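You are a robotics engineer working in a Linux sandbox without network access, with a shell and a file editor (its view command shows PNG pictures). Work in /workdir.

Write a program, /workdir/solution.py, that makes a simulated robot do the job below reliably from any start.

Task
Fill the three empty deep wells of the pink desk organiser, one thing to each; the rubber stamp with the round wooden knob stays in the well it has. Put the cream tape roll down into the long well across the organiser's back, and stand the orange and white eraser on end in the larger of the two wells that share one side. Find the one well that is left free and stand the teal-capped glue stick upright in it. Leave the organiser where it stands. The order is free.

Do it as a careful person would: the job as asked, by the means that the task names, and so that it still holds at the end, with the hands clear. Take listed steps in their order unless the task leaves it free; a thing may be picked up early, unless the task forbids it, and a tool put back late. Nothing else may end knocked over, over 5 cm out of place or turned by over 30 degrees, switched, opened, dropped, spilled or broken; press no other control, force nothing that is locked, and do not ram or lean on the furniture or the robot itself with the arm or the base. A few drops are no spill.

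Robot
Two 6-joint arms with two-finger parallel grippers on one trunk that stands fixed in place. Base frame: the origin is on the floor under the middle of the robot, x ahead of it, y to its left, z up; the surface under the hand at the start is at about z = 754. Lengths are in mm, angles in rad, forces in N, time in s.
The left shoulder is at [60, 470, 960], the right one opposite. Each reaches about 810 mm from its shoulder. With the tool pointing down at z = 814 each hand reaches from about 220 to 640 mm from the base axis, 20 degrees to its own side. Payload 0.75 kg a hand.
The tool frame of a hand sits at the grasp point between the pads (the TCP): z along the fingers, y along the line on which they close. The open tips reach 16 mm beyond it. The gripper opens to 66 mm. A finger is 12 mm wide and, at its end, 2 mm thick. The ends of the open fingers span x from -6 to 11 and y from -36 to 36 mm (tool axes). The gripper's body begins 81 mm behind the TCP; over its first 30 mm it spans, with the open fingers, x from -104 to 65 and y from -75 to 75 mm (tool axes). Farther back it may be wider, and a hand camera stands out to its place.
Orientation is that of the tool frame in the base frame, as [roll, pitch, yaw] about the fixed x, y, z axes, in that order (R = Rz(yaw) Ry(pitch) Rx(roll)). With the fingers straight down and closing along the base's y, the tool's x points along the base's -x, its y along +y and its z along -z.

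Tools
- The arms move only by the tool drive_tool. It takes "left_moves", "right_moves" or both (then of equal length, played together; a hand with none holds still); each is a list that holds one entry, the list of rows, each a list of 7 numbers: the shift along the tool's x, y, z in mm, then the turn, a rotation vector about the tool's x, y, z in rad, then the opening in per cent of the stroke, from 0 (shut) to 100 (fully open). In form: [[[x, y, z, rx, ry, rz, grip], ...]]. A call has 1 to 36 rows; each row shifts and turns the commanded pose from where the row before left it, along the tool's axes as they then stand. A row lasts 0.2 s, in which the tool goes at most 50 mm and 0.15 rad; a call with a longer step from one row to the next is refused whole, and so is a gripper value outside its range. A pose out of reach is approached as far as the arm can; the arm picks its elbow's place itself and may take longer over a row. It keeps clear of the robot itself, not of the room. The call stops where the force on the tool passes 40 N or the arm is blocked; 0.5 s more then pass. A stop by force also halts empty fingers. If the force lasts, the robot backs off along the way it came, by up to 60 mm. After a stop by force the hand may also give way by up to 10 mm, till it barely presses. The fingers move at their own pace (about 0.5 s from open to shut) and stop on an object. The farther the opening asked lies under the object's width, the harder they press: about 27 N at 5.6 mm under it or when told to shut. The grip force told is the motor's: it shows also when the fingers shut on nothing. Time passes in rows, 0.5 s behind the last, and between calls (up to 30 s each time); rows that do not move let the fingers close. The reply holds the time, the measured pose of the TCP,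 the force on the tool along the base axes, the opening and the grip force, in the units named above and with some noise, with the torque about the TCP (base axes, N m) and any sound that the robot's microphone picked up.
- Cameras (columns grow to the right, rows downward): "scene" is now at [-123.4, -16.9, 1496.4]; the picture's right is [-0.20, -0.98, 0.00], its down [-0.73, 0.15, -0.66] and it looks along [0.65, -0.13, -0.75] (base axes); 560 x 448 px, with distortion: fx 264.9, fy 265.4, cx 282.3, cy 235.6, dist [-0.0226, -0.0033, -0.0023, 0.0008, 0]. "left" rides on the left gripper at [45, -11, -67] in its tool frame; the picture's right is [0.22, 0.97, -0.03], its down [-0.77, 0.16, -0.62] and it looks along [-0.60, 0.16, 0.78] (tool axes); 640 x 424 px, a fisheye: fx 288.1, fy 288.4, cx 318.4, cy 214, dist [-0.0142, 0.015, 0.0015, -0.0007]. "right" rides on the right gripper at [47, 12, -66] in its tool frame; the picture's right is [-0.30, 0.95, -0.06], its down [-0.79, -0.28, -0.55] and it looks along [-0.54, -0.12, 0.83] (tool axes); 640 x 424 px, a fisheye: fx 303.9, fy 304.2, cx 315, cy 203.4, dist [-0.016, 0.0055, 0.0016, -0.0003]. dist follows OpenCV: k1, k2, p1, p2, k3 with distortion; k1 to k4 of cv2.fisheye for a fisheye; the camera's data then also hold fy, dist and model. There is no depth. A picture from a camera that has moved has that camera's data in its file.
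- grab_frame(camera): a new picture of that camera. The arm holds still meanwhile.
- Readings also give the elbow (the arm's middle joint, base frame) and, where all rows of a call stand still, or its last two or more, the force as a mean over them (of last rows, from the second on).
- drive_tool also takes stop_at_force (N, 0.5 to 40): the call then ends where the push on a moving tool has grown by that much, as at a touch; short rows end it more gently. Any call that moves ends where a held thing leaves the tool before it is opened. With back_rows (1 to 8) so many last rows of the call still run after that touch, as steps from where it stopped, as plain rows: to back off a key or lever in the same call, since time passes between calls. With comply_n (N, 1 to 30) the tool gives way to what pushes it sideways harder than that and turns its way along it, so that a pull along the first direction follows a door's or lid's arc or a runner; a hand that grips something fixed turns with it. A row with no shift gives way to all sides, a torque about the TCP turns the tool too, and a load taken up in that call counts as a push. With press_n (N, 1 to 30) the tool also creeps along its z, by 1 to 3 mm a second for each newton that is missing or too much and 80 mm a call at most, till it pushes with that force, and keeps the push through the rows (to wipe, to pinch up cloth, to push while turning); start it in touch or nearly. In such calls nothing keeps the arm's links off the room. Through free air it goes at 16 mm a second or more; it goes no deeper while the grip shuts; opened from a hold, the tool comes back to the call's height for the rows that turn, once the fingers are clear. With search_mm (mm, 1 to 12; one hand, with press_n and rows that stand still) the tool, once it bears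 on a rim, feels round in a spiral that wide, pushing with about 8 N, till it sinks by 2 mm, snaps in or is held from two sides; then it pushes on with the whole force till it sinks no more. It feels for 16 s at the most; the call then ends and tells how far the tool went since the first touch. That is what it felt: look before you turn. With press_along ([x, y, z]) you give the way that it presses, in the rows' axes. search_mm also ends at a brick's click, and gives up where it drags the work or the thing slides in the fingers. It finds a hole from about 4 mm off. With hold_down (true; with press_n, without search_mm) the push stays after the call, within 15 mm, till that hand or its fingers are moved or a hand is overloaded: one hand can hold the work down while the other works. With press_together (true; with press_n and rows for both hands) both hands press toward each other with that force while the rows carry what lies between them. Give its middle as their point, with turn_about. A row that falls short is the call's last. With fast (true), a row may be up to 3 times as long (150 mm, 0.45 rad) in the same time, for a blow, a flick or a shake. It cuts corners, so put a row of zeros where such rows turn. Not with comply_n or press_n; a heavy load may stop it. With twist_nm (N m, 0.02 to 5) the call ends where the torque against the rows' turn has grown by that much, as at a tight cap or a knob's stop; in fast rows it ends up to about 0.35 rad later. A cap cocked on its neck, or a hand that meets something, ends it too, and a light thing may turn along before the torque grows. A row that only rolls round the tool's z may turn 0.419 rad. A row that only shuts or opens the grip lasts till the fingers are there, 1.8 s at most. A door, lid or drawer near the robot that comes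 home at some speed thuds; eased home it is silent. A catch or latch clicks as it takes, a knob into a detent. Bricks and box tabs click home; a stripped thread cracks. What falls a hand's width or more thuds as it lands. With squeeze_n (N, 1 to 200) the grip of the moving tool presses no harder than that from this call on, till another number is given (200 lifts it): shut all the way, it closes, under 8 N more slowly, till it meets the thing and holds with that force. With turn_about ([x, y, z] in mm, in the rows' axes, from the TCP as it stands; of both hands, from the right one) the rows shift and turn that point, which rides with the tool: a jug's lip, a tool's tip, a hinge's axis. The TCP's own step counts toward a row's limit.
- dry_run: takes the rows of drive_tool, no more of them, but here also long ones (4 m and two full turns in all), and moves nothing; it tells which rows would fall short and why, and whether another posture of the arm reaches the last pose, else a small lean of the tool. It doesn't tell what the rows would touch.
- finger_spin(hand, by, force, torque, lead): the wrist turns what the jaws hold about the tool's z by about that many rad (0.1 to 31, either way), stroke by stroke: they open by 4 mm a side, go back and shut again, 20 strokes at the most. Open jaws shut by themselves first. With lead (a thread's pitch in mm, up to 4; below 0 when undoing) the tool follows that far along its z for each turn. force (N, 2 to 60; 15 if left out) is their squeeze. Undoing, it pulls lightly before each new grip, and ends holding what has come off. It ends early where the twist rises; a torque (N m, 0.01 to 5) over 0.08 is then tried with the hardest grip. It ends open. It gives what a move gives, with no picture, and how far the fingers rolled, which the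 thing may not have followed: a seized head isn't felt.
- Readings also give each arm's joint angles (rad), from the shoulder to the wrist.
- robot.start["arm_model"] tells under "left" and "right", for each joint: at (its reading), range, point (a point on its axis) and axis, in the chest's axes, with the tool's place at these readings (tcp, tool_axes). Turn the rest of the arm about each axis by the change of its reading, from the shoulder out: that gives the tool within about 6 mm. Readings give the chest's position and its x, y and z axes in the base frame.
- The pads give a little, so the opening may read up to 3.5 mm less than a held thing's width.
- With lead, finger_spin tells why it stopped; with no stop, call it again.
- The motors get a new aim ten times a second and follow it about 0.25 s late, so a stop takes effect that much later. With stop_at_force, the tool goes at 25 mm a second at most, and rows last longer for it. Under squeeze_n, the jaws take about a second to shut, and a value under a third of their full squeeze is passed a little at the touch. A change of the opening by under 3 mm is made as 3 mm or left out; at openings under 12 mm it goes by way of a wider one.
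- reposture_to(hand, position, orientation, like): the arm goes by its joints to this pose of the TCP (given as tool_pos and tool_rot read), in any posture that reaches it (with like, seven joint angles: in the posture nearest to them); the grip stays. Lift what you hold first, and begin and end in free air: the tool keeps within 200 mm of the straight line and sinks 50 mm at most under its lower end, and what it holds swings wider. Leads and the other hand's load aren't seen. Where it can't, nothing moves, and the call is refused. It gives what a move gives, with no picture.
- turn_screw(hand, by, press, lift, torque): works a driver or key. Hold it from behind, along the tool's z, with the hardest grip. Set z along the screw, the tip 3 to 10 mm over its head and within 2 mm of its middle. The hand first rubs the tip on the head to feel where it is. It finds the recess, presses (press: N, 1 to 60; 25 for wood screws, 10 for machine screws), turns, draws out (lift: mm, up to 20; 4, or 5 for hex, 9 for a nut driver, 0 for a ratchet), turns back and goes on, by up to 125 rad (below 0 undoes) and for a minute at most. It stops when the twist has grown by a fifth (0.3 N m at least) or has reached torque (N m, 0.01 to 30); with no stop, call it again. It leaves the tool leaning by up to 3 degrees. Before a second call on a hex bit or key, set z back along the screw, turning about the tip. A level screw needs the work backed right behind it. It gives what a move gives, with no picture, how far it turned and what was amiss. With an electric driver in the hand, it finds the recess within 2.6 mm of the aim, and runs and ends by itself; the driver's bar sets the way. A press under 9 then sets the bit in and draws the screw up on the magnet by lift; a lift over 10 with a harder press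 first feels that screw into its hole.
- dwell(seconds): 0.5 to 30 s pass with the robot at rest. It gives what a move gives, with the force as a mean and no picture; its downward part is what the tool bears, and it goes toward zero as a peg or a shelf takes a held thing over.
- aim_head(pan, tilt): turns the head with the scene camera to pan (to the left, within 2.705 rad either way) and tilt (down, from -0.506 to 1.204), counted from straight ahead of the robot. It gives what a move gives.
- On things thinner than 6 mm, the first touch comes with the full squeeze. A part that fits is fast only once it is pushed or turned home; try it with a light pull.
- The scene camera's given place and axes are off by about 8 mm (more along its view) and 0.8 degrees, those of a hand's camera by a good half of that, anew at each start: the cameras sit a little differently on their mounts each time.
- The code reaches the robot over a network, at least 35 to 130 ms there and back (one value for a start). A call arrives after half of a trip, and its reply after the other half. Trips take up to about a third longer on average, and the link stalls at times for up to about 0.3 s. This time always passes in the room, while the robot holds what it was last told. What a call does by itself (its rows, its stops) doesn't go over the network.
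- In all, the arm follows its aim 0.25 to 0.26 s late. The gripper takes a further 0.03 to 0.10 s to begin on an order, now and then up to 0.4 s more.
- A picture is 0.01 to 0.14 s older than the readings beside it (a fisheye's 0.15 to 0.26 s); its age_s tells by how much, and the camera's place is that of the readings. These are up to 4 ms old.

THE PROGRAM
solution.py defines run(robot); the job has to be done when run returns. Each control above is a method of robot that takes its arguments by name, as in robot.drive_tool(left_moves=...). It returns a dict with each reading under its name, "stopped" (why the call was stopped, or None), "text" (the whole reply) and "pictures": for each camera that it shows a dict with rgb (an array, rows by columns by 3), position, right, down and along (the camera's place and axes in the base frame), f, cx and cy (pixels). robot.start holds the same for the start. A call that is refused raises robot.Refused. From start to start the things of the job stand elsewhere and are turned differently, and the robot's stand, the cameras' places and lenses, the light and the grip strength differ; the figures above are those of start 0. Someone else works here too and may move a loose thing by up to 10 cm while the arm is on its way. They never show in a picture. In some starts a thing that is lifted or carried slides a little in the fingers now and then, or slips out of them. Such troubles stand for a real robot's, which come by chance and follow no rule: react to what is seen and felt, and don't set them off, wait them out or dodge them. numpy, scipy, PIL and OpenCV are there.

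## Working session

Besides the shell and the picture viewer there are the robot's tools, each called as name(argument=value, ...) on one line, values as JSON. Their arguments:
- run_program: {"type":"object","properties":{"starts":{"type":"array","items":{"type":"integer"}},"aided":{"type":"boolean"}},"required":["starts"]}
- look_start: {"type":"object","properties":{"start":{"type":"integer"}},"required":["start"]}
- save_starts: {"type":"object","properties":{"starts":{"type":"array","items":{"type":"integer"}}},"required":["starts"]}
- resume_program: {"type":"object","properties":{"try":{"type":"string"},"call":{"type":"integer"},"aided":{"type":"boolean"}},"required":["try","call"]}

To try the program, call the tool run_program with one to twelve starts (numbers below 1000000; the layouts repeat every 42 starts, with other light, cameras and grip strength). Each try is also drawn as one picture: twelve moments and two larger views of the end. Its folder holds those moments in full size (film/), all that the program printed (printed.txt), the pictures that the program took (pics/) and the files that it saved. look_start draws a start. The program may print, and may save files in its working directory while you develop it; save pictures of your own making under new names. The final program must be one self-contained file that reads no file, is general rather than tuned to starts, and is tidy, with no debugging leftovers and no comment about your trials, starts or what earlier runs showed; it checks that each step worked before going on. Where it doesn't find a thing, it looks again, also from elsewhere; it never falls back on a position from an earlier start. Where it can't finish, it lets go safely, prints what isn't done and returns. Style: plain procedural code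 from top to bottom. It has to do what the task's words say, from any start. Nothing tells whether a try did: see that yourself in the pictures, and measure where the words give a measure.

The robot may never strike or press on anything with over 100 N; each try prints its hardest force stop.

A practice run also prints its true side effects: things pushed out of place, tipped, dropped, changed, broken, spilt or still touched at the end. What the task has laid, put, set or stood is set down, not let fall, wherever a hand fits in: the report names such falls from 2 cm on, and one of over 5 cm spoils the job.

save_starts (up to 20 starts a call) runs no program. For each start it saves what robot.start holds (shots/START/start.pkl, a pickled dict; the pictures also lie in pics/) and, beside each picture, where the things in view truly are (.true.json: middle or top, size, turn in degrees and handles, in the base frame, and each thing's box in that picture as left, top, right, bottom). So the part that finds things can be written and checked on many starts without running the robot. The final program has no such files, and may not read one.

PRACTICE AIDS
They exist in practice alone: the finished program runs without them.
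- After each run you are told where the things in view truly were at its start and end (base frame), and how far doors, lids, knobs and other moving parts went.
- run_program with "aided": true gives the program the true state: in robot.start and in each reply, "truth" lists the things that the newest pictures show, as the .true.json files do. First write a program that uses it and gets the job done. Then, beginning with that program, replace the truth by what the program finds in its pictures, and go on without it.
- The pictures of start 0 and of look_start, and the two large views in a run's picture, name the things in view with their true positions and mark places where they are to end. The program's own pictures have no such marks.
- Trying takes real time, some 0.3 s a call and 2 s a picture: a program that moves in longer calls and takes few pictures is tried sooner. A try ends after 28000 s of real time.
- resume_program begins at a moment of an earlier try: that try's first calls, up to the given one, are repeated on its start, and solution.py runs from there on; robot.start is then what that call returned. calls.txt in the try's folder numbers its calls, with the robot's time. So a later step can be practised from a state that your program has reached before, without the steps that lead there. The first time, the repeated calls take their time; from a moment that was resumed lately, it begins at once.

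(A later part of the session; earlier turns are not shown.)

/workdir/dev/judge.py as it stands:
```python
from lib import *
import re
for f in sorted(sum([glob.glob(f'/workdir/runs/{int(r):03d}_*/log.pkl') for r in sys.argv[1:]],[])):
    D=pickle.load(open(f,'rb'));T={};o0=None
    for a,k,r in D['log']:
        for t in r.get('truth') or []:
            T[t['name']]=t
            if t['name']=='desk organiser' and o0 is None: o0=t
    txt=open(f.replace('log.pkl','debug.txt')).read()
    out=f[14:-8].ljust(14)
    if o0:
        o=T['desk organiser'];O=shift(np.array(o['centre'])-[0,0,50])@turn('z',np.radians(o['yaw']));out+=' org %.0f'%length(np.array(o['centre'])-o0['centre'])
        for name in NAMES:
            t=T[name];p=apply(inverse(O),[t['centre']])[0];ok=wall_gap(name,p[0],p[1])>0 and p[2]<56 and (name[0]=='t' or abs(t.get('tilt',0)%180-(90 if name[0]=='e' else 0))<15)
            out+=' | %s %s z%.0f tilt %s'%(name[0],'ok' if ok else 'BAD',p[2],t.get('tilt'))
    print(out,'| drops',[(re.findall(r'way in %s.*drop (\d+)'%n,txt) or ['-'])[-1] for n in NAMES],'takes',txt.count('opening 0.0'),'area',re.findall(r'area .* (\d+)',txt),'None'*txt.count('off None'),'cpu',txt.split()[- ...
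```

run_program(starts=[223,224,225,226,227], aided=true)

```text
start 223: the program ran to its end; ended at 531 s after 224 calls; force stops 0; side effects: none; picture: runs/019_start223/film.png
truly, at the start (base frame, mm): tape roll middle [422.0, -14.0, 753.0], turned 16.0 degrees; glue stick middle [307.0, 112.0, 794.0], turned -101.0 degrees; pink organiser small well top [488.0, 66.0, 749.0], turned -84.0 degrees; eraser middle [397.0, -161.0, 751.0], turned -10.0 degrees; upper drawer of the pink organiser middle [515.0, -5.0, 802.0], slid to 0.0 (shut 0.0, open 72.0); rubber stamp middle [534.0, -77.0, 788.0], turned 6.0 degrees; lower drawer of the pink organiser middle [515.0, -5.0, 762.0], slid to 0.0 (shut 0.0, open 72.0); desk organiser middle [548.0, -2.0, 795.0], turned -84.0 degrees
truly, at the end (base frame, mm): tape roll middle [589.0, 66.0, 774.0], turned -90.0 degrees; glue stick middle [487.0, 63.0, 798.0], turned 98.0 degrees; pink organiser small well top [487.0, 66.0, 749.0], turned -83.0 degrees; eraser middle [535.0, 66.0, 780.0], turned -9.0 degrees
truly, parts that move: upper drawer of the pink organiser slides from 0 (shut) to 72 (open) mm: 0 at the start, 0 to 0 on the way, 0 at the end; lower drawer of the pink organiser slides from 0 (shut) to 72 (open) mm: 0 at the start, 0 to 0 on the way, 0 at the end

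start 224: the program ran to its end; ended at 370 s after 171 calls; force stops 0; side effects: none; picture: runs/019_start224/film.png
truly, at the start (base frame, mm): tape roll middle [430.0, 211.0, 766.0], turned 142.0 degrees; glue stick middle [346.0, 265.0, 806.0], turned -28.0 degrees; pink organiser small well top [425.0, 404.0, 762.0], turned -59.0 degrees; eraser middle [479.0, -24.0, 764.0], turned 95.0 degrees; upper drawer of the pink organiser middle [480.0, 351.0, 814.0], slid to 0.0 (shut 0.0, open 72.0); desk organiser middle [508.0, 368.0, 808.0], turned -59.0 degrees; lower drawer of the pink organiser middle [480.0, 351.0, 775.0], slid to 0.0 (shut 0.0, open 72.0); rubber stamp middle [527.0, 294.0, 801.0], turned 31.0 degrees
truly, at the end (base frame, mm): tape roll middle [558.0, 370.0, 788.0], turned -46.0 degrees; pink organiser long well top [550.0, 393.0, 762.0], turned -59.0 degrees; glue stick middle [424.0, 410.0, 810.0], turned -53.0 degrees; pink organiser small well top [426.0, 404.0, 762.0], turned -59.0 degrees; eraser middle [466.0, 430.0, 793.0], turned -157.0 degrees; upper drawer of the pink organiser middle [480.0, 351.0, 814.0], slid to 0.0 (shut 0.0, open 72.0); desk organiser middle [509.0, 368.0, 808.0], turned -59.0 degrees; lower drawer of the pink organiser middle [480.0, 351.0, 775.0], slid to 0.0 (shut 0.0, open 72.0); rubber stamp middle [527.0, 294.0, 801.0], turned 31.0 degrees
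truly, parts that move: upper drawer of the pink organiser slides from 0 (shut) to 72 (open) mm: 0 at the start, 0 to 0 on the way, 0 at the end; lower drawer of the pink organiser slides from 0 (shut) to 72 (open) mm: 0 at the start, 0 to 0 on the way, 0 at the end
Setback: the tape roll has moved.

start 225: the program ran to its end; ended at 477 s after 197 calls; force stops 0; side effects: none; picture: runs/019_start225/film.png
truly, at the start (base frame, mm): tape roll middle [307.0, -15.0, 759.0], turned -173.0 degrees; glue stick middle [385.0, 238.0, 799.0], turned -137.0 degrees; pink organiser small well top [484.0, 31.0, 755.0], turned -85.0 degrees; eraser middle [382.0, -214.0, 757.0], turned 72.0 degrees; upper drawer of the pink organiser middle [509.0, -40.0, 807.0], slid to 0.0 (shut 0.0, open 72.0); rubber stamp middle [527.0, -112.0, 794.0], turned 5.0 degrees; lower drawer of the pink organiser middle [509.0, -40.0, 768.0], slid to 0.0 (shut 0.0, open 72.0); desk organiser middle [542.0, -37.0, 801.0], turned -85.0 degrees
truly, at the end (base frame, mm): tape roll middle [575.0, 13.0, 781.0], turned 56.0 degrees; pink organiser long well top [587.0, -31.0, 755.0], turned -84.0 degrees; glue stick middle [480.0, 33.0, 803.0], turned 126.0 degrees; pink organiser small well top [479.0, 31.0, 755.0], turned -84.0 degrees; eraser middle [528.0, 30.0, 786.0], turned -8.0 degrees; pink organiser square well top [526.0, 37.0, 755.0], turned -84.0 degrees
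truly, parts that move: upper drawer of the pink organiser slides from 0 (shut) to 72 (open) mm: 0 at the start, 0 to 0 on the way, 0 at the end; lower drawer of the pink organiser slides from 0 (shut) to 72 (open) mm: 0 at the start, 0 to 0 on the way, 0 at the end

start 226: the program ran to its end; ended at 491 s after 212 calls; force stops 0; side effects: none; picture: runs/019_start226/film.png
truly, at the start (base frame, mm): tape roll middle [260.0, 60.0, 758.0], turned -35.0 degrees; glue stick middle [440.0, 198.0, 799.0], turned 150.0 degrees; pink organiser small well top [485.0, 143.0, 754.0], turned -91.0 degrees; eraser middle [378.0, -191.0, 756.0], turned -173.0 degrees; pink organiser square well top [533.0, 143.0, 754.0], turned -91.0 degrees; upper drawer of the pink organiser middle [503.0, 69.0, 807.0], slid to 0.0 (shut 0.0, open 72.0); rubber stamp middle [514.0, -4.0, 793.0], turned -1.0 degrees; lower drawer of the pink organiser middle [503.0, 69.0, 767.0], slid to 0.0 (shut 0.0, open 72.0); desk organiser middle [537.0, 69.0, 800.0], turned -91.0 degrees
truly, at the end (base frame, mm): tape roll middle [586.0, 101.0, 779.0], turned 109.0 degrees; pink organiser long well top [584.0, 69.0, 754.0], turned -91.0 degrees; glue stick middle [485.0, 138.0, 803.0], turned -155.0 degrees; pink organiser small well top [484.0, 144.0, 754.0], turned -91.0 degrees; eraser middle [531.0, 142.0, 785.0], turned -13.0 degrees
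truly, parts that move: upper drawer of the pink organiser slides from 0 (shut) to 72 (open) mm: 0 at the start, 0 to 0 on the way, 0 at the end; lower drawer of the pink organiser slides from 0 (shut) to 72 (open) mm: 0 at the start, 0 to 0 on the way, 0 at the end

start 227: the program ran to its end; ended at 585 s after 237 calls; force stops 0; side effects: none; picture: runs/019_start227/film.png
truly, at the start (base frame, mm): tape roll middle [233.0, 14.0, 752.0], turned 2.0 degrees; pink organiser long well top [462.0, 125.0, 748.0], turned -66.0 degrees; glue stick middle [319.0, 260.0, 793.0], turned 53.0 degrees; pink organiser small well top [340.0, 152.0, 748.0], turned -66.0 degrees; eraser middle [257.0, -80.0, 750.0], turned 64.0 degrees; upper drawer of the pink organiser middle [387.0, 92.0, 800.0], slid to 0.0 (shut 0.0, open 72.0); rubber stamp middle [427.0, 30.0, 787.0], turned 24.0 degrees; desk organiser middle [418.0, 106.0, 794.0], turned -66.0 degrees; lower drawer of the pink organiser middle [387.0, 92.0, 761.0], slid to 0.0 (shut 0.0, open 72.0)
truly, at the end (base frame, mm): tape roll middle [468.0, 102.0, 773.0], turned 136.0 degrees; glue stick middle [340.0, 152.0, 797.0], turned -52.0 degrees; pink organiser small well top [340.0, 153.0, 748.0], turned -66.0 degrees; eraser middle [383.0, 171.0, 779.0], turned 19.0 degrees
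truly, parts that move: upper drawer of the pink organiser slides from 0 (shut) to 72 (open) mm: 0 at the start, 0 to 0 on the way, 0 at the end; lower drawer of the pink organiser slides from 0 (shut) to 72 (open) mm: 0 at the start, 0 to 0 on the way, 0 at the end
```

```bash
cd /workdir && ls && ls runs | tail -12 && cd dev && export OMP_NUM_THREADS=1 && python judge.py 19 2>&1 | tail -40; for d in ../runs/019_*; do echo == $d; grep -n -E "LAID|seen glue stick|plan take" $d/debug.txt | cut -c1-220 | head -12; done
```

```text
__pycache__
build.sh
dev
pics
runs
shots
solution.py
src
start0
018_start216
018_start217
018_start218
018_start219
018_start220
018_start221
018_start222
019_start223
019_start224
019_start225
019_start226
019_start227
019_start223   org 1 | g ok z53 tilt 0 | t ok z29 tilt 90 | e ok z35 tilt 90 | drops ['7', '41', '12'] takes 7 area ['505', '452', '141']  cpu 49.8
019_start224   org 1 | g ok z52 tilt 0 | t ok z30 tilt 64 | e ok z35 tilt 90 | drops ['22', '17', '7'] takes 6 area ['508', '662', '154']  cpu 43.8
019_start225   org 2 | g ok z52 tilt 0 | t ok z30 tilt 111 | e ok z35 tilt 90 | drops ['19', '42', '17'] takes 6 area ['487', '601', '127']  cpu 40.1
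019_start226   org 1 | g ok z53 tilt 0 | t ok z29 tilt 90 | e ok z35 tilt 90 | drops ['6', '34', '12'] takes 7 area ['479', '646', '131']  cpu 44.5
019_start227   org 1 | g ok z53 tilt 0 | t ok z29 tilt 121 | e ok z35 tilt 90 | drops ['3', '18', '4'] takes 8 area ['501', '738', '135']  cpu 58.1
== ../runs/019_start223
1:[4] seen glue stick [304.2 115.9 802.5] up [-0. -0.  1.] yaw -0 vs truth [-0.2 -1.1 -0.5] 0.5s
8:[23] seen glue stick [295.6 113.9 789.3] up [ 0. -0.  1.] yaw -0 vs truth [-4.4  1.5 -0.5] 0.5s
11:[25] seen glue stick [299.3 112.4 789.3] up [-0. -0.  1.] yaw -0 vs truth [-0.6  0.1 -0.5] 0.3s
12:[25] plan take glue stick right lean 45 0.7s
14:[44] seen glue stick [297.9 113.3 791.4] up [-0. -0.  1.] yaw -0 vs truth [-1.5 -1.1 -0.5] 0.0s
15:[44] plan take glue stick left lean -60 0.6s
16:[47] seen glue stick [299.2 114.6 791.4] up [-0. -0.  1.] yaw 0 vs truth [-0.3  0.2 -0.5] 0.2s
17:[47] plan take glue stick left lean -60 0.6s
35:[67] LAID [363.7 138.9 755.2] [0.5 0.9 0. ]
37:[70] seen glue stick [323.1 148.7 791.4] up [ 0. -0.  1.] yaw -0 vs truth [-41.3   9.4  35.5] 0.4s
38:[72] seen glue stick [363.9 138.9 755.2] up [0. 1. 0.] yaw 149 vs truth [-0.6 -0.4 -0.7] 0.3s
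39:[74] seen glue stick [363.8 138.5 755.2] up [0. 1. 0.] yaw 149 vs truth [-0.7 -0.9 -0.7] 0.1s
== ../runs/019_start224
1:[4] seen glue stick [346.1 270.6 802.5] up [-0.  0.  1.] yaw -0 vs truth [-1.   1.2  0.5] 0.5s
8:[24] seen glue stick [352.1 280.5 807.3] up [-0.  0.  1.] yaw -0 vs truth [-0.   2.1  0.5] 0.5s
11:[26] seen glue stick [354.3 274.3 807.3] up [-0.  0.  1.] yaw 0 vs truth [ 2.1 -4.1  0.5] 0.0s
12:[26] plan take glue stick left lean 60 0.5s
30:[43] LAID [256.6 264.6 771.1] [ 1. -0.  0.]
32:[46] not seen glue stick
33:[48] seen glue stick [256.4 268.7 771.1] up [0. 1. 0.] yaw 90 vs truth [ 1.2 -6.7 -0.7] 0.1s
34:[50] seen glue stick [254.1 268.5 771.1] up [-0.  1.  0.] yaw 90 vs truth [-1.1 -6.8 -0.7] 0.1s
35:[52] seen glue stick [263.7 269.9 771.1] up [-0.  1.  0.] yaw 89 vs truth [ 8.6 -5.4 -0.7] 0.1s
36:[52] plan take glue stick left lean -45 1.4s
64:[75] plan take tape roll left lean 35 3.2s
69:[80] plan take tape roll left lean 35 2.0s
== ../runs/019_start225
1:[4] seen glue stick [398.5 245.7 802.5] up [-0.  0.  1.] yaw -0 vs truth [-0.1  4.3  0.5] 0.5s
8:[24] seen glue stick [388.8 252.5 796.7] up [-0.  0.  1.] yaw 0 vs truth [-1.4  6.8  0.5] 0.4s
11:[26] seen glue stick [386.1 244.5 796.7] up [ 0. -0.  1.] yaw -0 vs truth [-4.  -1.2  0.5] 0.1s
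12:[26] plan take glue stick left lean 55 0.9s
30:[43] LAID [293.3 107.6 760.5] [0.9 0.5 0. ]
32:[46] seen glue stick [275.6 117.9 796.7] up [-0.  0.  1.] yaw -0 vs truth [-20.5   8.3  36.5] 0.5s
33:[48] seen glue stick [297.  109.5 760.5] up [-0.  1.  0.] yaw 118 vs truth [ 0.9 -0.2  0.3] 0.1s
34:[50] seen glue stick [299.4 110.1 760.5] up [ 0.  1. -0.] yaw 117 vs truth [3.2 0.5 0.3] 0.1s
35:[50] plan take glue stick left lean -50 2.1s
63:[79] plan take tape roll left lean 35 2.6s
84:[99] plan take tape roll left lean 2 1.5s
113:[144] plan take eraser right lean 30 2.3s
== ../runs/019_start226
1:[4] seen glue stick [435.2 194.7 802.5] up [-0.  0.  1.] yaw -0 vs truth [ 0.4 -0.9 -0.5] 0.5s
8:[24] seen glue stick [432.9 189.  795.3] up [-0. -0.  1.] yaw -0 vs truth [-0.2  0.5 -0.5] 0.4s
11:[26] seen glue stick [435.2 190.2 795.3] up [-0. -0.  1.] yaw -0 vs truth [ 2.   1.7 -0.5] 0.1s
12:[26] plan take glue stick left lean 60 0.8s
30:[44] LAID [254.6 189.4 759.1] [0.9 0.5 0. ]
32:[47] seen glue stick [252.5 189.5 795.3] up [0. 0. 1.] yaw -0 vs truth [-1.6  5.  35.5] 0.4s
33:[49] seen glue stick [257.4 187.9 759.1] up [-0.  1. -0.] yaw 121 vs truth [ 3.2  3.4 -0.7] 0.1s
34:[51] seen glue stick [261.1 190.3 759.1] up [-0.  1.  0.] yaw 120 vs truth [ 6.9  5.7 -0.7] 0.1s
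35:[51] plan take glue stick left lean -30 1.7s
55:[71] seen glue stick [377.4 182.9 795.3] up [ 0. -0.  1.] yaw 0 vs truth [ 2.2  2.4 -0.5] 0.0s
56:[71] plan take glue stick left lean -10 0.6s
84:[98] plan take tape roll left lean 35 3.6s
== ../runs/019_start227
1:[4] seen glue stick [313.3 266.7 802.5] up [-0.  0.  1.] yaw 0 vs truth [ 0.7 -4.8 -0.5] 0.6s
8:[24] seen glue stick [326.5 267.1 790.9] up [0. 0. 1.] yaw 0 vs truth [ 2.2 -1.4 -0.5] 0.5s
11:[26] seen glue stick [322.  267.3 790.9] up [-0. -0.  1.] yaw -0 vs truth [-2.2 -1.2 -0.5] 0.0s
12:[26] plan take glue stick left lean -60 0.6s
30:[42] LAID [247.5 209.9 754.7] [0.5 0.9 0. ]
32:[45] seen glue stick [230.1 216.4 790.9] up [0. 0. 1.] yaw 0 vs truth [-21.2   3.9  36.5] 0.4s
33:[47] seen glue stick [249.6 210.  754.7] up [-0.  1.  0.] yaw 150 vs truth [-1.6 -2.5  0.3] 0.3s
34:[49] seen glue stick [249.1 210.4 754.7] up [0. 1. 0.] yaw 149 vs truth [-2.1 -2.   0.3] 0.3s
35:[49] plan take glue stick left lean 30 1.8s
55:[68] seen glue stick [355.9 257.2 790.9] up [ 0. -0.  1.] yaw 0 vs truth [-2.4 -0.3 -0.5] 0.1s
56:[68] plan take glue stick left lean 0 0.6s
84:[92] plan take tape roll right lean 35 3.5s
```

```bash
cd /workdir && cat build.sh && wc -l src/*.py && cat src/z_run.py src/h_handle.py
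```

```text
#!/bin/bash
cd /workdir; cat src/*.py > solution.py
if [ "$1" = dev ]; then cat dev/hooks.py >> solution.py; fi
python3 -m py_compile solution.py && wc -l solution.py
  136 src/a_geom.py
   90 src/b_shapes.py
  452 src/c_vision.py
  138 src/d_clear.py
  167 src/e_motion.py
  275 src/f_survey.py
  158 src/g_plan.py
  237 src/h_handle.py
   12 src/z_run.py
 1665 total
def run(robot):
    cell = {'robot': robot, 'arms': [new_arm(robot.start, hand) for hand in HANDS], 'desk': USUAL_DESK_HEIGHT,
            'head error': np.zeros(3), 'things': {}, 'well costs': {}, 'chance': np.random.default_rng(0)}
    not_done = list(NAMES)
    if keep_trying(cell, 3, survey):
        for name in NAMES * 3:
            if name in not_done and keep_trying(cell, 12, next_step, name) == 'well':
                not_done.remove(name)
    if not keep_trying(cell, 4, clear_hands):
        print('Not done: the hands are not clear.')
    for name in not_done:
        print('Not done: the %s is not in its well.' % name)
# ------------------------------------------------------------------ checking

# How red each thing looks in its well at the most, as a share of the walls' redness.
MOST_RED = {'glue stick': -0.25, 'tape roll': 0.64, 'eraser': 0.42}


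def well_mouth(name):
    return np.r_[WELL[name].mean(0), RIM_HEIGHT]


def check_still_there(cell, arm, name):
    """Makes sure that a close view shows the thing about where it was, and notes its exact pose."""
    view = take_view(cell, arm)
    before, to_camera = cell['things'][name], inverse(view['camera'])
    numbers, clarity = track(view, name, lambda n: to_camera @ raised(slid(before, n), n[..., 3]), [5, 5, 0.15, 1.5])
    if clarity.mean() < 0.36:
        raise RuntimeError('the %s has moved' % name)
    cell['things'][name] = raised(slid(before, numbers), numbers[3])


def slid_in_fingers(numbers):
    """A shift, and turns about the point between the fingertips."""
    turns = turn('y', numbers[..., 4]) @ turn('x', numbers[..., 3]) @ turn('z', numbers[..., 5])
    return shift(numbers[..., :3]) @ about([TIP_X, 0, TIP_Z], turns)


def has_slid(arm, view):
    """Tells whether the held thing has slid or swung between the fingers, and notes how."""
    name, before = arm['holds'], arm['held at']

    def pose_at(numbers):
        poses = slid_in_fingers(numbers) @ arm['held at']
        gripped = depth_inside(name, apply(inverse(poses), grid([-1.5, 8.2], [0], [TIP_Z - 8, TIP_Z]))).max(-1) > -1
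        return inverse(arm['mount']) @ np.where(gripped[..., None, None], poses, arm['held at'])

    unmoved = (track(view, name, pose_at, [1, 0.8, 1, 0.012, 0.015, 0.012])[1] - 0.3).sum()
    for share in (0.7, 0.9):
        numbers, clarity = track(view, name, pose_at, [11, 0.8, 11, 0.015, 0.22, 0.015])
        far = length(numbers * [1, 0, 1, 0, 30, 0]) > 3.5
        if not far or clarity.mean() < 0.45 or share * (clarity - 0.3).sum() < unmoved:
            break
        arm['held at'], unmoved = arm['mount'] @ pose_at(numbers * [1, 0, 1, 0, 1, 0]), (clarity - 0.3).sum()
    return arm['held at'] is not before


def check_hold(cell, arm):
    """Makes sure that the thing is still held as it was, and gives the view that shows it."""
    view = take_view(cell, arm)
    if has_slid(arm, view):
        raise RuntimeError('the %s slid in the fingers' % arm['holds'])
    return view


def area_in_well(cell, view, name):
    """How many square mm of what shows down in the thing's well are far less red than its walls."""
    camera, directions = inverse(cell['organiser']) @ view['camera'], all_rays(view['picture'])
    mouth, deep = [wall_gap(name, *on_level(camera, directions, height).T[:2]).T > gap
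                   for height, gap in ((RIM_HEIGHT, 2), (WELL_FLOOR + 2 * HALF[name].max(), 0))]
    mouth &= ~view['robot'] & (directions[..., 2] > 0.6)
    if not mouth.any():
        return 0.0
    red = view['tints'][0]
    other = mouth & deep & (red < MOST_RED[name] * np.percentile(red[mouth], 70))
    scale = length(well_mouth(name) - camera[:3, 3]) / view['picture']['f']
    return sum(blob.sum() for blob in blobs(~grown(~other, 1), 5)[:1]) * scale ** 2


def shows_in_well(cell, name):
    """Looks into the thing's well, from up to three places."""
    point = apply(cell['organiser'], [well_mouth(name)])[0]
    for distance, slants in ((160, FROM_ABOVE), (125, FROM_ABOVE), (170, ANY_SLANT)):
        view = look_at(cell, nearest_arm(cell, point), point, distance, slants)
        if note_organiser(cell, view, well_mouth(name)) is not None and area_in_well(cell, view, name) > 30:
            return True
    return False


def shows_on_desk(cell, arm, name):
    """Looks at the thing's place from near by and then from farther off; forgets the place if it is empty."""
    for distance in (180, 290):
        if name in note_things(cell, look_at(cell, arm, cell['things'][name][:3, 3], distance, ASLANT), [name]):
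            return True
    del cell['things'][name]
    return False


def found_on_desk(cell, name):
    """Looks for a thing with the head, and then with the hands all round the organiser."""
    park(cell)
    for point in [None, *apply(cell['organiser'], grid([0, 200, -200], [-170, -300, 0, 170], [0]))]:
        view = take_view(cell) if point is None else look_at(cell, nearest_arm(cell, point), point, 300, ANY_SLANT)
        if name in note_things(cell, view, [name]):
            if shows_on_desk(cell, nearest_arm(cell, cell['things'][name][:3, 3]), name):
                return True
    return False


def whereabouts(cell, name):
    """Looks for a thing whose place isn't known, first where it is likeliest. Gives 'well', 'desk' or 'lost'."""
    if cell.pop('just put in', None) == name and shows_in_well(cell, name):
        return 'well'
    if found_on_desk(cell, name):
        return 'desk'
    return 'well' if shows_in_well(cell, name) else 'lost'


# ------------------------------------------------------------------ taking and putting

def plan_take(cell, name):
    """Looks at the thing from near by, if need be with both hands, and chooses how to take it."""
    arm = nearest_arm(cell, cell['things'][name][:3, 3])
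    for _ in range(3):
        point, looked_with = cell['things'][name][:3, 3], arm
        if not shows_on_desk(cell, arm, name):
            raise RuntimeError('the %s is not where it was' % name)
        arm, approach, grasp = choose_take(cell, name)
        if arm is looked_with and length(cell['things'][name][:3, 3] - point) < 40:
            break
    return arm, approach, grasp


def take(cell, name):
    """Picks the thing up, and gives the arm that holds it."""
    arm, approach, grasp = plan_take(cell, name)
    width = grasp_width(name, grasp)
    park(cell, arm)
    set_opening(cell, arm, width + OPEN_TO_TAKE)
    travel(cell, arm, joints_for(arm, backed_off(cell['things'][name] @ approach)), 2 * FINE)
    check_still_there(cell, arm, name)
    for short in (20, 0):
        glide(cell, arm, cell['things'][name] @ approach @ shift([0, 0, -short]), FINE)
    check_still_there(cell, arm, name)
    tool = true_pose(arm, arm['joints'])
    set_opening(cell, arm, 0)
    if not -4 < arm['opening'] - width < 2.5:
        set_opening(cell, arm, width + OPEN_TO_TAKE)
        raise RuntimeError('the fingers missed the %s' % name)
    off = to_vector(about([-TIP_X, 0, -TIP_Z], inverse(tool) @ cell['things'].pop(name) @ approach))
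    arm['holds'], arm['held at'] = name, slid_in_fingers(off * [1, 0, 1, 0, 1, 0]) @ inverse(grasp)
    arm['taken at'], arm['tries'] = tool, 0
    glide(cell, arm, raised(tool, LIFT))
    return arm


def let_go(cell, arm):
    """Opens the fingers just enough, and gives the thing's width."""
    width = grasp_width(arm['holds'], inverse(arm['held at']))
    arm['holds'] = None
    set_opening(cell, arm, width + OPEN_TO_RELEASE)
    return width


def put_on_desk(cell, arm, spot):
    name, tool = arm['holds'], spot @ inverse(arm['held at'])
    travel(cell, arm, joints_for(arm, raised(tool, LIFT)), 3 * FINE)
    check_hold(cell, arm)
    if glide_till_touch(cell, arm, raised(tool, 10), FINE):
        glide_till_touch(cell, arm, raised(tool, -1.5))
    cell['things'][name] = spot
    set_opening(cell, arm, let_go(cell, arm) + OPEN_TO_TAKE)
    glide(cell, arm, backed_off(tool))


def put_back(cell):
    """Sets down whatever is held where it was taken."""
    for arm in cell['arms']:
        if arm['holds']:
            pose = arm['taken at'] @ arm['held at']
            put_on_desk(cell, arm, max(pose, resting(arm['holds'], pose, cell['desk']), key=lambda spot: spot[2, 3]))


def put_into_well(cell, arm, tool):
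    name, lowest = arm['holds'], inverse(cell['organiser']) @ tool
    depth = RIM_HEIGHT - apply(lowest @ arm['held at'], SURFACE[name])[:, 2].min()
    travel(cell, arm, joints_for(arm, highest_over(cell, arm, raised(tool, depth + ENTRY_GAP), 18)), 3 * FINE)
    moved = note_organiser(cell, check_hold(cell, arm), well_mouth(name))
    if moved is None:
        glide(cell, arm, raised(tool, depth + 8))
        moved = note_organiser(cell, check_hold(cell, arm), well_mouth(name))
    if moved is not None and moved > 10:
        raise RuntimeError('the organiser has moved')
    for height in (depth + 5, depth - 16):
        glide(cell, arm, raised(cell['organiser'] @ lowest, height), 1.5 * FINE)
    note_organiser(cell, check_hold(cell, arm), well_mouth(name))
    tool = cell['organiser'] @ lowest
    glide(cell, arm, raised(tool, 12), FINE)
    if glide_till_touch(cell, arm, tool) and true_pose(arm, arm['joints'])[2, 3] > tool[2, 3] + 2.5:
        glide_till_touch(cell, arm, tool)
    cell['just put in'] = name
    let_go(cell, arm)
    glide(cell, arm, raised(tool, depth + ENTRY_GAP))


def next_step(cell, name):
    """Brings the thing one step nearer to its well. Gives 'well' or 'lost' when there is no step left."""
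    arm = next((arm for arm in cell['arms'] if arm['holds'] == name), None)
    if arm is None:
        put_back(cell)
        place = 'desk' if name in cell['things'] else whereabouts(cell, name)
        if place != 'desk':
            return place
        arm = take(cell, name)
    has_slid(arm, take_view(cell, arm))
    arm['tries'] += 1
    desk_cost, spot = choose_spot(cell, arm)
    well_cost, tool = way_into_well(cell, arm, name, inverse(arm['held at']), 10)
    if arm['tries'] > 3 or not np.isfinite(min(desk_cost, well_cost)):
        put_back(cell)
    elif well_cost < desk_cost + 8:
        put_into_well(cell, arm, tool)
    else:
        put_on_desk(cell, arm, spot)
    return None


def clear_hands(cell):
    put_back(cell)
    for arm in cell['arms']:
        back_out(cell, arm)
    park(cell)
    return True


def keep_trying(cell, times, step, *arguments):
    """Repeats a step, each time from free air, till it gives an outcome. Gives that, or None."""
    for _ in range(times):
        try:
            for arm in cell['arms']:
                back_out(cell, arm)
            outcome = step(cell, *arguments)
            if outcome:
                return outcome
        except (RuntimeError, cell['robot'].Refused) as trouble:
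            print('Setback: %s.' % trouble)
    return None
```

```bash
cd /workdir && bash build.sh dev && tail -5 solution.py && grep -c LAID solution.py
```

```text
1743 solution.py
def run(robot):
    try: _run(_Rob(robot))
    except Exception: dbg(_tb.format_exc());print(_tb.format_exc()[-80:])
    dbg('cpu',_time.process_time())
    _pk.dump({'log':_LOG,'cells':_CELLS,'cell':_snap(_D['cell']),'start':robot.start},open('log.pkl','wb'))
0
```

run_program(starts=[220,228,229,230,231,232,233,234,235,236,237,238], aided=true)

```text
start 220: the program ran to its end; ended at 476 s after 202 calls; force stops 0; side effects: none; picture: runs/020_start220/film.png
truly, at the start (base frame, mm): tape roll middle [335.0, -92.0, 754.0], turned -3.0 degrees; glue stick middle [274.0, -20.0, 794.0], turned -97.0 degrees; pink organiser small well top [494.0, 30.0, 750.0], turned -83.0 degrees; eraser middle [349.0, -314.0, 751.0], turned 38.0 degrees; upper drawer of the pink organiser middle [522.0, -41.0, 802.0], slid to 0.0 (shut 0.0, open 72.0); lower drawer of the pink organiser middle [522.0, -41.0, 762.0], slid to 0.0 (shut 0.0, open 72.0); desk organiser middle [556.0, -37.0, 796.0], turned -83.0 degrees; rubber stamp middle [543.0, -112.0, 789.0], turned 7.0 degrees
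truly, at the end (base frame, mm): tape roll middle [614.0, -88.0, 775.0], turned 94.0 degrees; pink organiser long well top [601.0, -30.0, 750.0], turned -83.0 degrees; glue stick middle [494.0, 30.0, 798.0], turned 44.0 degrees; pink organiser small well top [492.0, 32.0, 750.0], turned -83.0 degrees; eraser middle [546.0, 31.0, 781.0], turned -172.0 degrees; pink organiser square well top [540.0, 37.0, 750.0], turned -83.0 degrees
truly, parts that move: upper drawer of the pink organiser slides from 0 (shut) to 72 (open) mm: 0 at the start, 0 to 0 on the way, 0 at the end; lower drawer of the pink organiser slides from 0 (shut) to 72 (open) mm: 0 at the start, 0 to 0 on the way, 0 at the end
Setback: no hand can bring the tape roll to its well.
Setback: the tape roll slid in the fingers.

start 228: the program ran to its end; ended at 379 s after 158 calls; force stops 0; side effects: none; picture: runs/020_start228/film.png
truly, at the start (base frame, mm): tape roll middle [311.0, 135.0, 756.0], turned -149.0 degrees; glue stick middle [220.0, 96.0, 797.0], turned -32.0 degrees; pink organiser small well top [414.0, 141.0, 752.0], turned -99.0 degrees; eraser middle [263.0, -166.0, 754.0], turned 68.0 degrees; rubber stamp middle [421.0, -8.0, 791.0], turned -9.0 degrees; upper drawer of the pink organiser middle [421.0, 66.0, 804.0], slid to 0.0 (shut 0.0, open 72.0); desk organiser middle [454.0, 60.0, 798.0], turned -99.0 degrees; lower drawer of the pink organiser middle [421.0, 66.0, 765.0], slid to 0.0 (shut 0.0, open 72.0); printed sheet middle [537.0, -352.0, 749.0], its own corners [[383.0, -255.0, 748.0], [394.0, -464.0, 750.0], [690.0, -448.0, 757.0], [680.0, -239.0, 748.0]], 100% lying open
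truly, at the end (base frame, mm): tape roll middle [505.0, 53.0, 777.0], turned -65.0 degrees; glue stick middle [419.0, 142.0, 801.0], turned -148.0 degrees; pink organiser small well top [414.0, 142.0, 752.0], turned -99.0 degrees; eraser middle [461.0, 130.0, 783.0], turned 161.0 degrees
truly, parts that move: upper drawer of the pink organiser slides from 0 (shut) to 72 (open) mm: 0 at the start, 0 to 0 on the way, 0 at the end; lower drawer of the pink organiser slides from 0 (shut) to 72 (open) mm: 0 at the start, 0 to 0 on the way, 0 at the end
Setback: the tape roll slid in the fingers.
Setback: the eraser slid in the fingers.

start 229: the program ran to its end; ended at 438 s after 187 calls; force stops 0; side effects: none; picture: runs/020_start229/film.png
truly, at the start (base frame, mm): tape roll middle [215.0, -32.0, 753.0], turned 178.0 degrees; glue stick middle [292.0, 68.0, 794.0], turned 76.0 degrees; pink organiser small well top [452.0, 21.0, 749.0], turned -97.0 degrees; eraser middle [260.0, -213.0, 751.0], turned 145.0 degrees; upper drawer of the pink organiser middle [461.0, -54.0, 802.0], slid to 0.0 (shut 0.0, open 72.0); rubber stamp middle [463.0, -128.0, 788.0], turned -7.0 degrees; desk organiser middle [494.0, -58.0, 795.0], turned -97.0 degrees; lower drawer of the pink organiser middle [461.0, -54.0, 762.0], slid to 0.0 (shut 0.0, open 72.0); printed sheet middle [577.0, -319.0, 746.0], its own corners [[432.0, -210.0, 746.0], [425.0, -420.0, 747.0], [722.0, -428.0, 754.0], [729.0, -219.0, 746.0]], 100% lying open
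truly, at the end (base frame, mm): tape roll middle [543.0, -87.0, 774.0], turned -109.0 degrees; pink organiser long well top [541.0, -63.0, 749.0], turned -97.0 degrees; glue stick middle [451.0, 23.0, 798.0], turned 44.0 degrees; pink organiser small well top [451.0, 23.0, 749.0], turned -97.0 degrees; eraser middle [500.0, 15.0, 780.0], turned -13.0 degrees
truly, parts that move: upper drawer of the pink organiser slides from 0 (shut) to 72 (open) mm: 0 at the start, 0 to 0 on the way, 0 at the end; lower drawer of the pink organiser slides from 0 (shut) to 72 (open) mm: 0 at the start, 0 to 0 on the way, 0 at the end
Setback: the tape roll has moved.

start 230: the program ran to its end; ended at 439 s after 189 calls; force stops 0; side effects: none; picture: runs/020_start230/film.png
truly, at the start (base frame, mm): tape roll middle [357.0, 62.0, 762.0], turned -166.0 degrees; glue stick middle [316.0, 183.0, 802.0], turned 129.0 degrees; pink organiser small well top [417.0, 182.0, 758.0], turned -67.0 degrees; eraser middle [339.0, -53.0, 759.0], turned -60.0 degrees; upper drawer of the pink organiser middle [463.0, 121.0, 810.0], slid to 0.0 (shut 0.0, open 72.0); rubber stamp middle [502.0, 58.0, 797.0], turned 23.0 degrees; lower drawer of the pink organiser middle [463.0, 121.0, 770.0], slid to 0.0 (shut 0.0, open 72.0); desk organiser middle [494.0, 134.0, 804.0], turned -67.0 degrees
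truly, at the end (base frame, mm): tape roll middle [525.0, 194.0, 783.0], turned -37.0 degrees; glue stick middle [417.0, 182.0, 806.0], turned 153.0 degrees; pink organiser small well top [417.0, 182.0, 758.0], turned -67.0 degrees; eraser middle [462.0, 199.0, 789.0], turned -172.0 degrees
truly, parts that move: upper drawer of the pink organiser slides from 0 (shut) to 72 (open) mm: 0 at the start, 0 to 0 on the way, 0 at the end; lower drawer of the pink organiser slides from 0 (shut) to 72 (open) mm: 0 at the start, 0 to 0 on the way, 0 at the end
Setback: the eraser slipped out of the fingers.
Setback: the eraser has moved.

start 231: the program ran to its end; ended at 437 s after 180 calls; force stops 0; side effects: none; picture: runs/020_start231/film.png
truly, at the start (base frame, mm): tape roll middle [336.0, -15.0, 757.0], turned 25.0 degrees; glue stick middle [408.0, 62.0, 798.0], turned -13.0 degrees; pink organiser small well top [503.0, 129.0, 753.0], turned -108.0 degrees; eraser middle [390.0, -106.0, 755.0], turned -50.0 degrees; rubber stamp middle [486.0, -20.0, 792.0], turned -18.0 degrees; upper drawer of the pink organiser middle [497.0, 53.0, 806.0], slid to 0.0 (shut 0.0, open 72.0); lower drawer of the pink organiser middle [497.0, 53.0, 766.0], slid to 0.0 (shut 0.0, open 72.0); desk organiser middle [529.0, 43.0, 799.0], turned -108.0 degrees
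truly, at the end (base frame, mm): tape roll middle [569.0, -21.0, 779.0], turned 63.0 degrees; pink organiser long well top [574.0, 29.0, 753.0], turned -109.0 degrees; glue stick middle [505.0, 131.0, 802.0], turned 14.0 degrees; pink organiser small well top [502.0, 131.0, 753.0], turned -109.0 degrees; eraser middle [548.0, 116.0, 784.0], turned 158.0 degrees
truly, parts that move: upper drawer of the pink organiser slides from 0 (shut) to 72 (open) mm: 0 at the start, 0 to 0 on the way, 0 at the end; lower drawer of the pink organiser slides from 0 (shut) to 72 (open) mm: 0 at the start, 0 to 0 on the way, 0 at the end

start 232: the program ran to its end; ended at 262 s after 116 calls; force stops 0; side effects: none; picture: runs/020_start232/film.png
truly, at the start (base frame, mm): tape roll middle [167.0, 748.0, 768.0], turned -176.0 degrees; glue stick middle [111.0, 812.0, 808.0], turned 82.0 degrees; pink organiser small well top [55.0, 937.0, 764.0], turned 9.0 degrees; eraser middle [429.0, 774.0, 765.0], turned 105.0 degrees; pink organiser square well top [48.0, 984.0, 764.0], turned 9.0 degrees; upper drawer of the pink organiser middle [125.0, 967.0, 816.0], slid to 0.0 (shut 0.0, open 72.0); lower drawer of the pink organiser middle [125.0, 967.0, 776.0], slid to 0.0 (shut 0.0, open 72.0); desk organiser middle [120.0, 1000.0, 810.0], turned 9.0 degrees; rubber stamp middle [195.0, 990.0, 803.0], turned 99.0 degrees
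truly, at the end (base frame, mm): tape roll middle [115.0, 1050.0, 789.0], turned -61.0 degrees; pink organiser long well top [113.0, 1047.0, 764.0], turned 9.0 degrees; glue stick middle [59.0, 937.0, 812.0], turned 176.0 degrees; eraser middle [44.0, 996.0, 795.0], turned 90.0 degrees; pink organiser square well top [49.0, 984.0, 764.0], turned 9.0 degrees
truly, parts that move: upper drawer of the pink organiser slides from 0 (shut) to 72 (open) mm: 0 at the start, 0 to 0 on the way, 0 at the end; lower drawer of the pink organiser slides from 0 (shut) to 72 (open) mm: 0 at the start, 0 to 0 on the way, 0 at the end

start 233: the program ran to its end; ended at 422 s after 173 calls; force stops 0; side effects: none; picture: runs/020_start233/film.png
truly, at the start (base frame, mm): tape roll middle [343.0, 50.0, 754.0], turned -10.0 degrees; glue stick middle [405.0, 187.0, 794.0], turned 76.0 degrees; pink organiser small well top [483.0, 13.0, 750.0], turned -88.0 degrees; eraser middle [232.0, -235.0, 751.0], turned -75.0 degrees; upper drawer of the pink organiser middle [504.0, -60.0, 802.0], slid to 0.0 (shut 0.0, open 72.0); rubber stamp middle [518.0, -133.0, 789.0], turned 2.0 degrees; lower drawer of the pink organiser middle [504.0, -60.0, 762.0], slid to 0.0 (shut 0.0, open 72.0); desk organiser middle [538.0, -59.0, 796.0], turned -88.0 degrees; printed sheet middle [512.0, -344.0, 746.0], its own corners [[370.0, -229.0, 746.0], [357.0, -439.0, 747.0], [653.0, -457.0, 754.0], [667.0, -248.0, 746.0]], 100% lying open
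truly, at the end (base frame, mm): tape roll middle [583.0, -70.0, 775.0], turned -56.0 degrees; glue stick middle [481.0, 10.0, 798.0], turned -9.0 degrees; pink organiser small well top [480.0, 10.0, 750.0], turned -87.0 degrees; eraser middle [534.0, 21.0, 781.0], turned 173.0 degrees; pink organiser square well top [527.0, 12.0, 750.0], turned -87.0 degrees
truly, parts that move: upper drawer of the pink organiser slides from 0 (shut) to 72 (open) mm: 0 at the start, 0 to 0 on the way, 0 at the end; lower drawer of the pink organiser slides from 0 (shut) to 72 (open) mm: 0 at the start, 0 to 0 on the way, 0 at the end

start 234: the program ran to its end; ended at 351 s after 169 calls; force stops 0; side effects: none; picture: runs/020_start234/film.png
truly, at the start (base frame, mm): tape roll middle [218.0, 711.0, 766.0], turned 92.0 degrees; glue stick middle [116.0, 796.0, 807.0], turned 132.0 degrees; pink organiser small well top [152.0, 877.0, 762.0], turned 3.0 degrees; eraser middle [351.0, 718.0, 764.0], turned -172.0 degrees; pink organiser square well top [149.0, 925.0, 762.0], turned 3.0 degrees
truly, at the end (base frame, mm): tape roll middle [238.0, 988.0, 787.0], turned 6.0 degrees; pink organiser long well top [217.0, 980.0, 762.0], turned 3.0 degrees; glue stick middle [148.0, 874.0, 811.0], turned -178.0 degrees; eraser middle [153.0, 923.0, 793.0], turned 87.0 degrees
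truly, parts that move: upper drawer of the pink organiser slides from 0 (shut) to 72 (open) mm: 0 at the start, 0 to 0 on the way, 0 at the end; lower drawer of the pink organiser slides from 0 (shut) to 72 (open) mm: 0 at the start, 0 to 0 on the way, 0 at the end
Setback: the eraser slipped out of the fingers.

start 235: the program ran to its end; ended at 384 s after 160 calls; force stops 0; side effects: none; picture: runs/020_start235/film.png
truly, at the start (base frame, mm): tape roll middle [284.0, 160.0, 753.0], turned -140.0 degrees; glue stick middle [382.0, 113.0, 794.0], turned -30.0 degrees; pink organiser small well top [507.0, 184.0, 749.0], turned -106.0 degrees; eraser middle [336.0, -102.0, 751.0], turned 112.0 degrees; rubber stamp middle [496.0, 34.0, 788.0], turned -16.0 degrees; upper drawer of the pink organiser middle [505.0, 108.0, 802.0], slid to 0.0 (shut 0.0, open 72.0); desk organiser middle [538.0, 98.0, 795.0], turned -106.0 degrees; lower drawer of the pink organiser middle [505.0, 108.0, 762.0], slid to 0.0 (shut 0.0, open 72.0); printed sheet middle [628.0, -271.0, 746.0], its own corners [[473.0, -175.0, 746.0], [486.0, -384.0, 747.0], [782.0, -366.0, 754.0], [770.0, -157.0, 746.0]], 100% lying open
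truly, at the end (base frame, mm): tape roll middle [598.0, 134.0, 773.0], turned -98.0 degrees; glue stick middle [511.0, 183.0, 798.0], turned -42.0 degrees; pink organiser small well top [508.0, 187.0, 749.0], turned -106.0 degrees; eraser middle [555.0, 172.0, 780.0], turned -31.0 degrees
truly, parts that move: upper drawer of the pink organiser slides from 0 (shut) to 72 (open) mm: 0 at the start, 0 to 0 on the way, 0 at the end; lower drawer of the pink organiser slides from 0 (shut) to 72 (open) mm: 0 at the start, 0 to 0 on the way, 0 at the end
Setback: the eraser has moved.

start 236: the program ran to its end; ended at 386 s after 165 calls; force stops 0; side effects: none; picture: runs/020_start236/film.png
truly, at the start (base frame, mm): tape roll middle [273.0, 15.0, 764.0], turned -17.0 degrees; glue stick middle [296.0, 173.0, 805.0], turned 37.0 degrees; pink organiser small well top [428.0, 96.0, 760.0], turned -91.0 degrees; eraser middle [325.0, -40.0, 762.0], turned 173.0 degrees; upper drawer of the pink organiser middle [446.0, 23.0, 813.0], slid to 0.0 (shut 0.0, open 72.0); rubber stamp middle [457.0, -50.0, 799.0], turned -1.0 degrees; desk organiser middle [480.0, 22.0, 806.0], turned -91.0 degrees; lower drawer of the pink organiser middle [446.0, 23.0, 773.0], slid to 0.0 (shut 0.0, open 72.0)
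truly, at the end (base frame, mm): tape roll middle [528.0, 32.0, 786.0], turned -127.0 degrees; pink organiser long well top [528.0, 23.0, 760.0], turned -90.0 degrees; glue stick middle [428.0, 97.0, 809.0], turned 37.0 degrees; pink organiser small well top [428.0, 96.0, 760.0], turned -90.0 degrees; eraser middle [476.0, 97.0, 791.0], turned -11.0 degrees
truly, parts that move: upper drawer of the pink organiser slides from 0 (shut) to 72 (open) mm: 0 at the start, 0 to 0 on the way, 0 at the end; lower drawer of the pink organiser slides from 0 (shut) to 72 (open) mm: 0 at the start, 0 to 0 on the way, 0 at the end

start 237: the program ran to its end; ended at 430 s after 171 calls; force stops 0; side effects: none; picture: runs/020_start237/film.png
truly, at the start (base frame, mm): tape roll middle [460.0, -96.0, 750.0], turned 147.0 degrees; glue stick middle [301.0, 70.0, 790.0], turned 116.0 degrees; pink organiser small well top [564.0, -21.0, 746.0], turned -109.0 degrees; eraser middle [374.0, -168.0, 748.0], turned -37.0 degrees; upper drawer of the pink organiser middle [558.0, -96.0, 798.0], slid to 0.0 (shut 0.0, open 72.0); lower drawer of the pink organiser middle [558.0, -96.0, 759.0], slid to 0.0 (shut 0.0, open 72.0); desk organiser middle [590.0, -107.0, 792.0], turned -109.0 degrees; rubber stamp middle [546.0, -169.0, 785.0], turned -19.0 degrees
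truly, at the end (base frame, mm): glue stick middle [565.0, -23.0, 794.0], turned -110.0 degrees; pink organiser small well top [562.0, -20.0, 746.0], turned -109.0 degrees
truly, parts that move: upper drawer of the pink organiser slides from 0 (shut) to 72 (open) mm: 0 at the start, 0 to 0 on the way, 0 at the end; lower drawer of the pink organiser slides from 0 (shut) to 72 (open) mm: 0 at the start, 0 to 0 on the way, 0 at the end

start 238: the program ran to its end; ended at 429 s after 175 calls; force stops 0; side effects: none; picture: runs/020_start238/film.png
truly, at the start (base frame, mm): tape roll middle [399.0, 114.0, 749.0], turned -108.0 degrees; glue stick middle [407.0, 224.0, 789.0], turned 85.0 degrees; pink organiser small well top [506.0, 121.0, 745.0], turned -109.0 degrees; eraser middle [384.0, -178.0, 747.0], turned 81.0 degrees; upper drawer of the pink organiser middle [500.0, 46.0, 797.0], slid to 0.0 (shut 0.0, open 72.0); rubber stamp middle [487.0, -27.0, 784.0], turned -19.0 degrees; lower drawer of the pink organiser middle [500.0, 46.0, 757.0], slid to 0.0 (shut 0.0, open 72.0); desk organiser middle [532.0, 34.0, 791.0], turned -109.0 degrees
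truly, at the end (base frame, mm): tape roll middle [559.0, -44.0, 770.0], turned -108.0 degrees; pink organiser long well top [575.0, 20.0, 745.0], turned -110.0 degrees; glue stick middle [506.0, 123.0, 793.0], turned -9.0 degrees; pink organiser small well top [506.0, 123.0, 745.0], turned -110.0 degrees; eraser middle [551.0, 107.0, 776.0], turned -20.0 degrees
truly, parts that move: upper drawer of the pink organiser slides from 0 (shut) to 72 (open) mm: 0 at the start, 0 to 0 on the way, 0 at the end; lower drawer of the pink organiser slides from 0 (shut) to 72 (open) mm: 0 at the start, 0 to 0 on the way, 0 at the end
```

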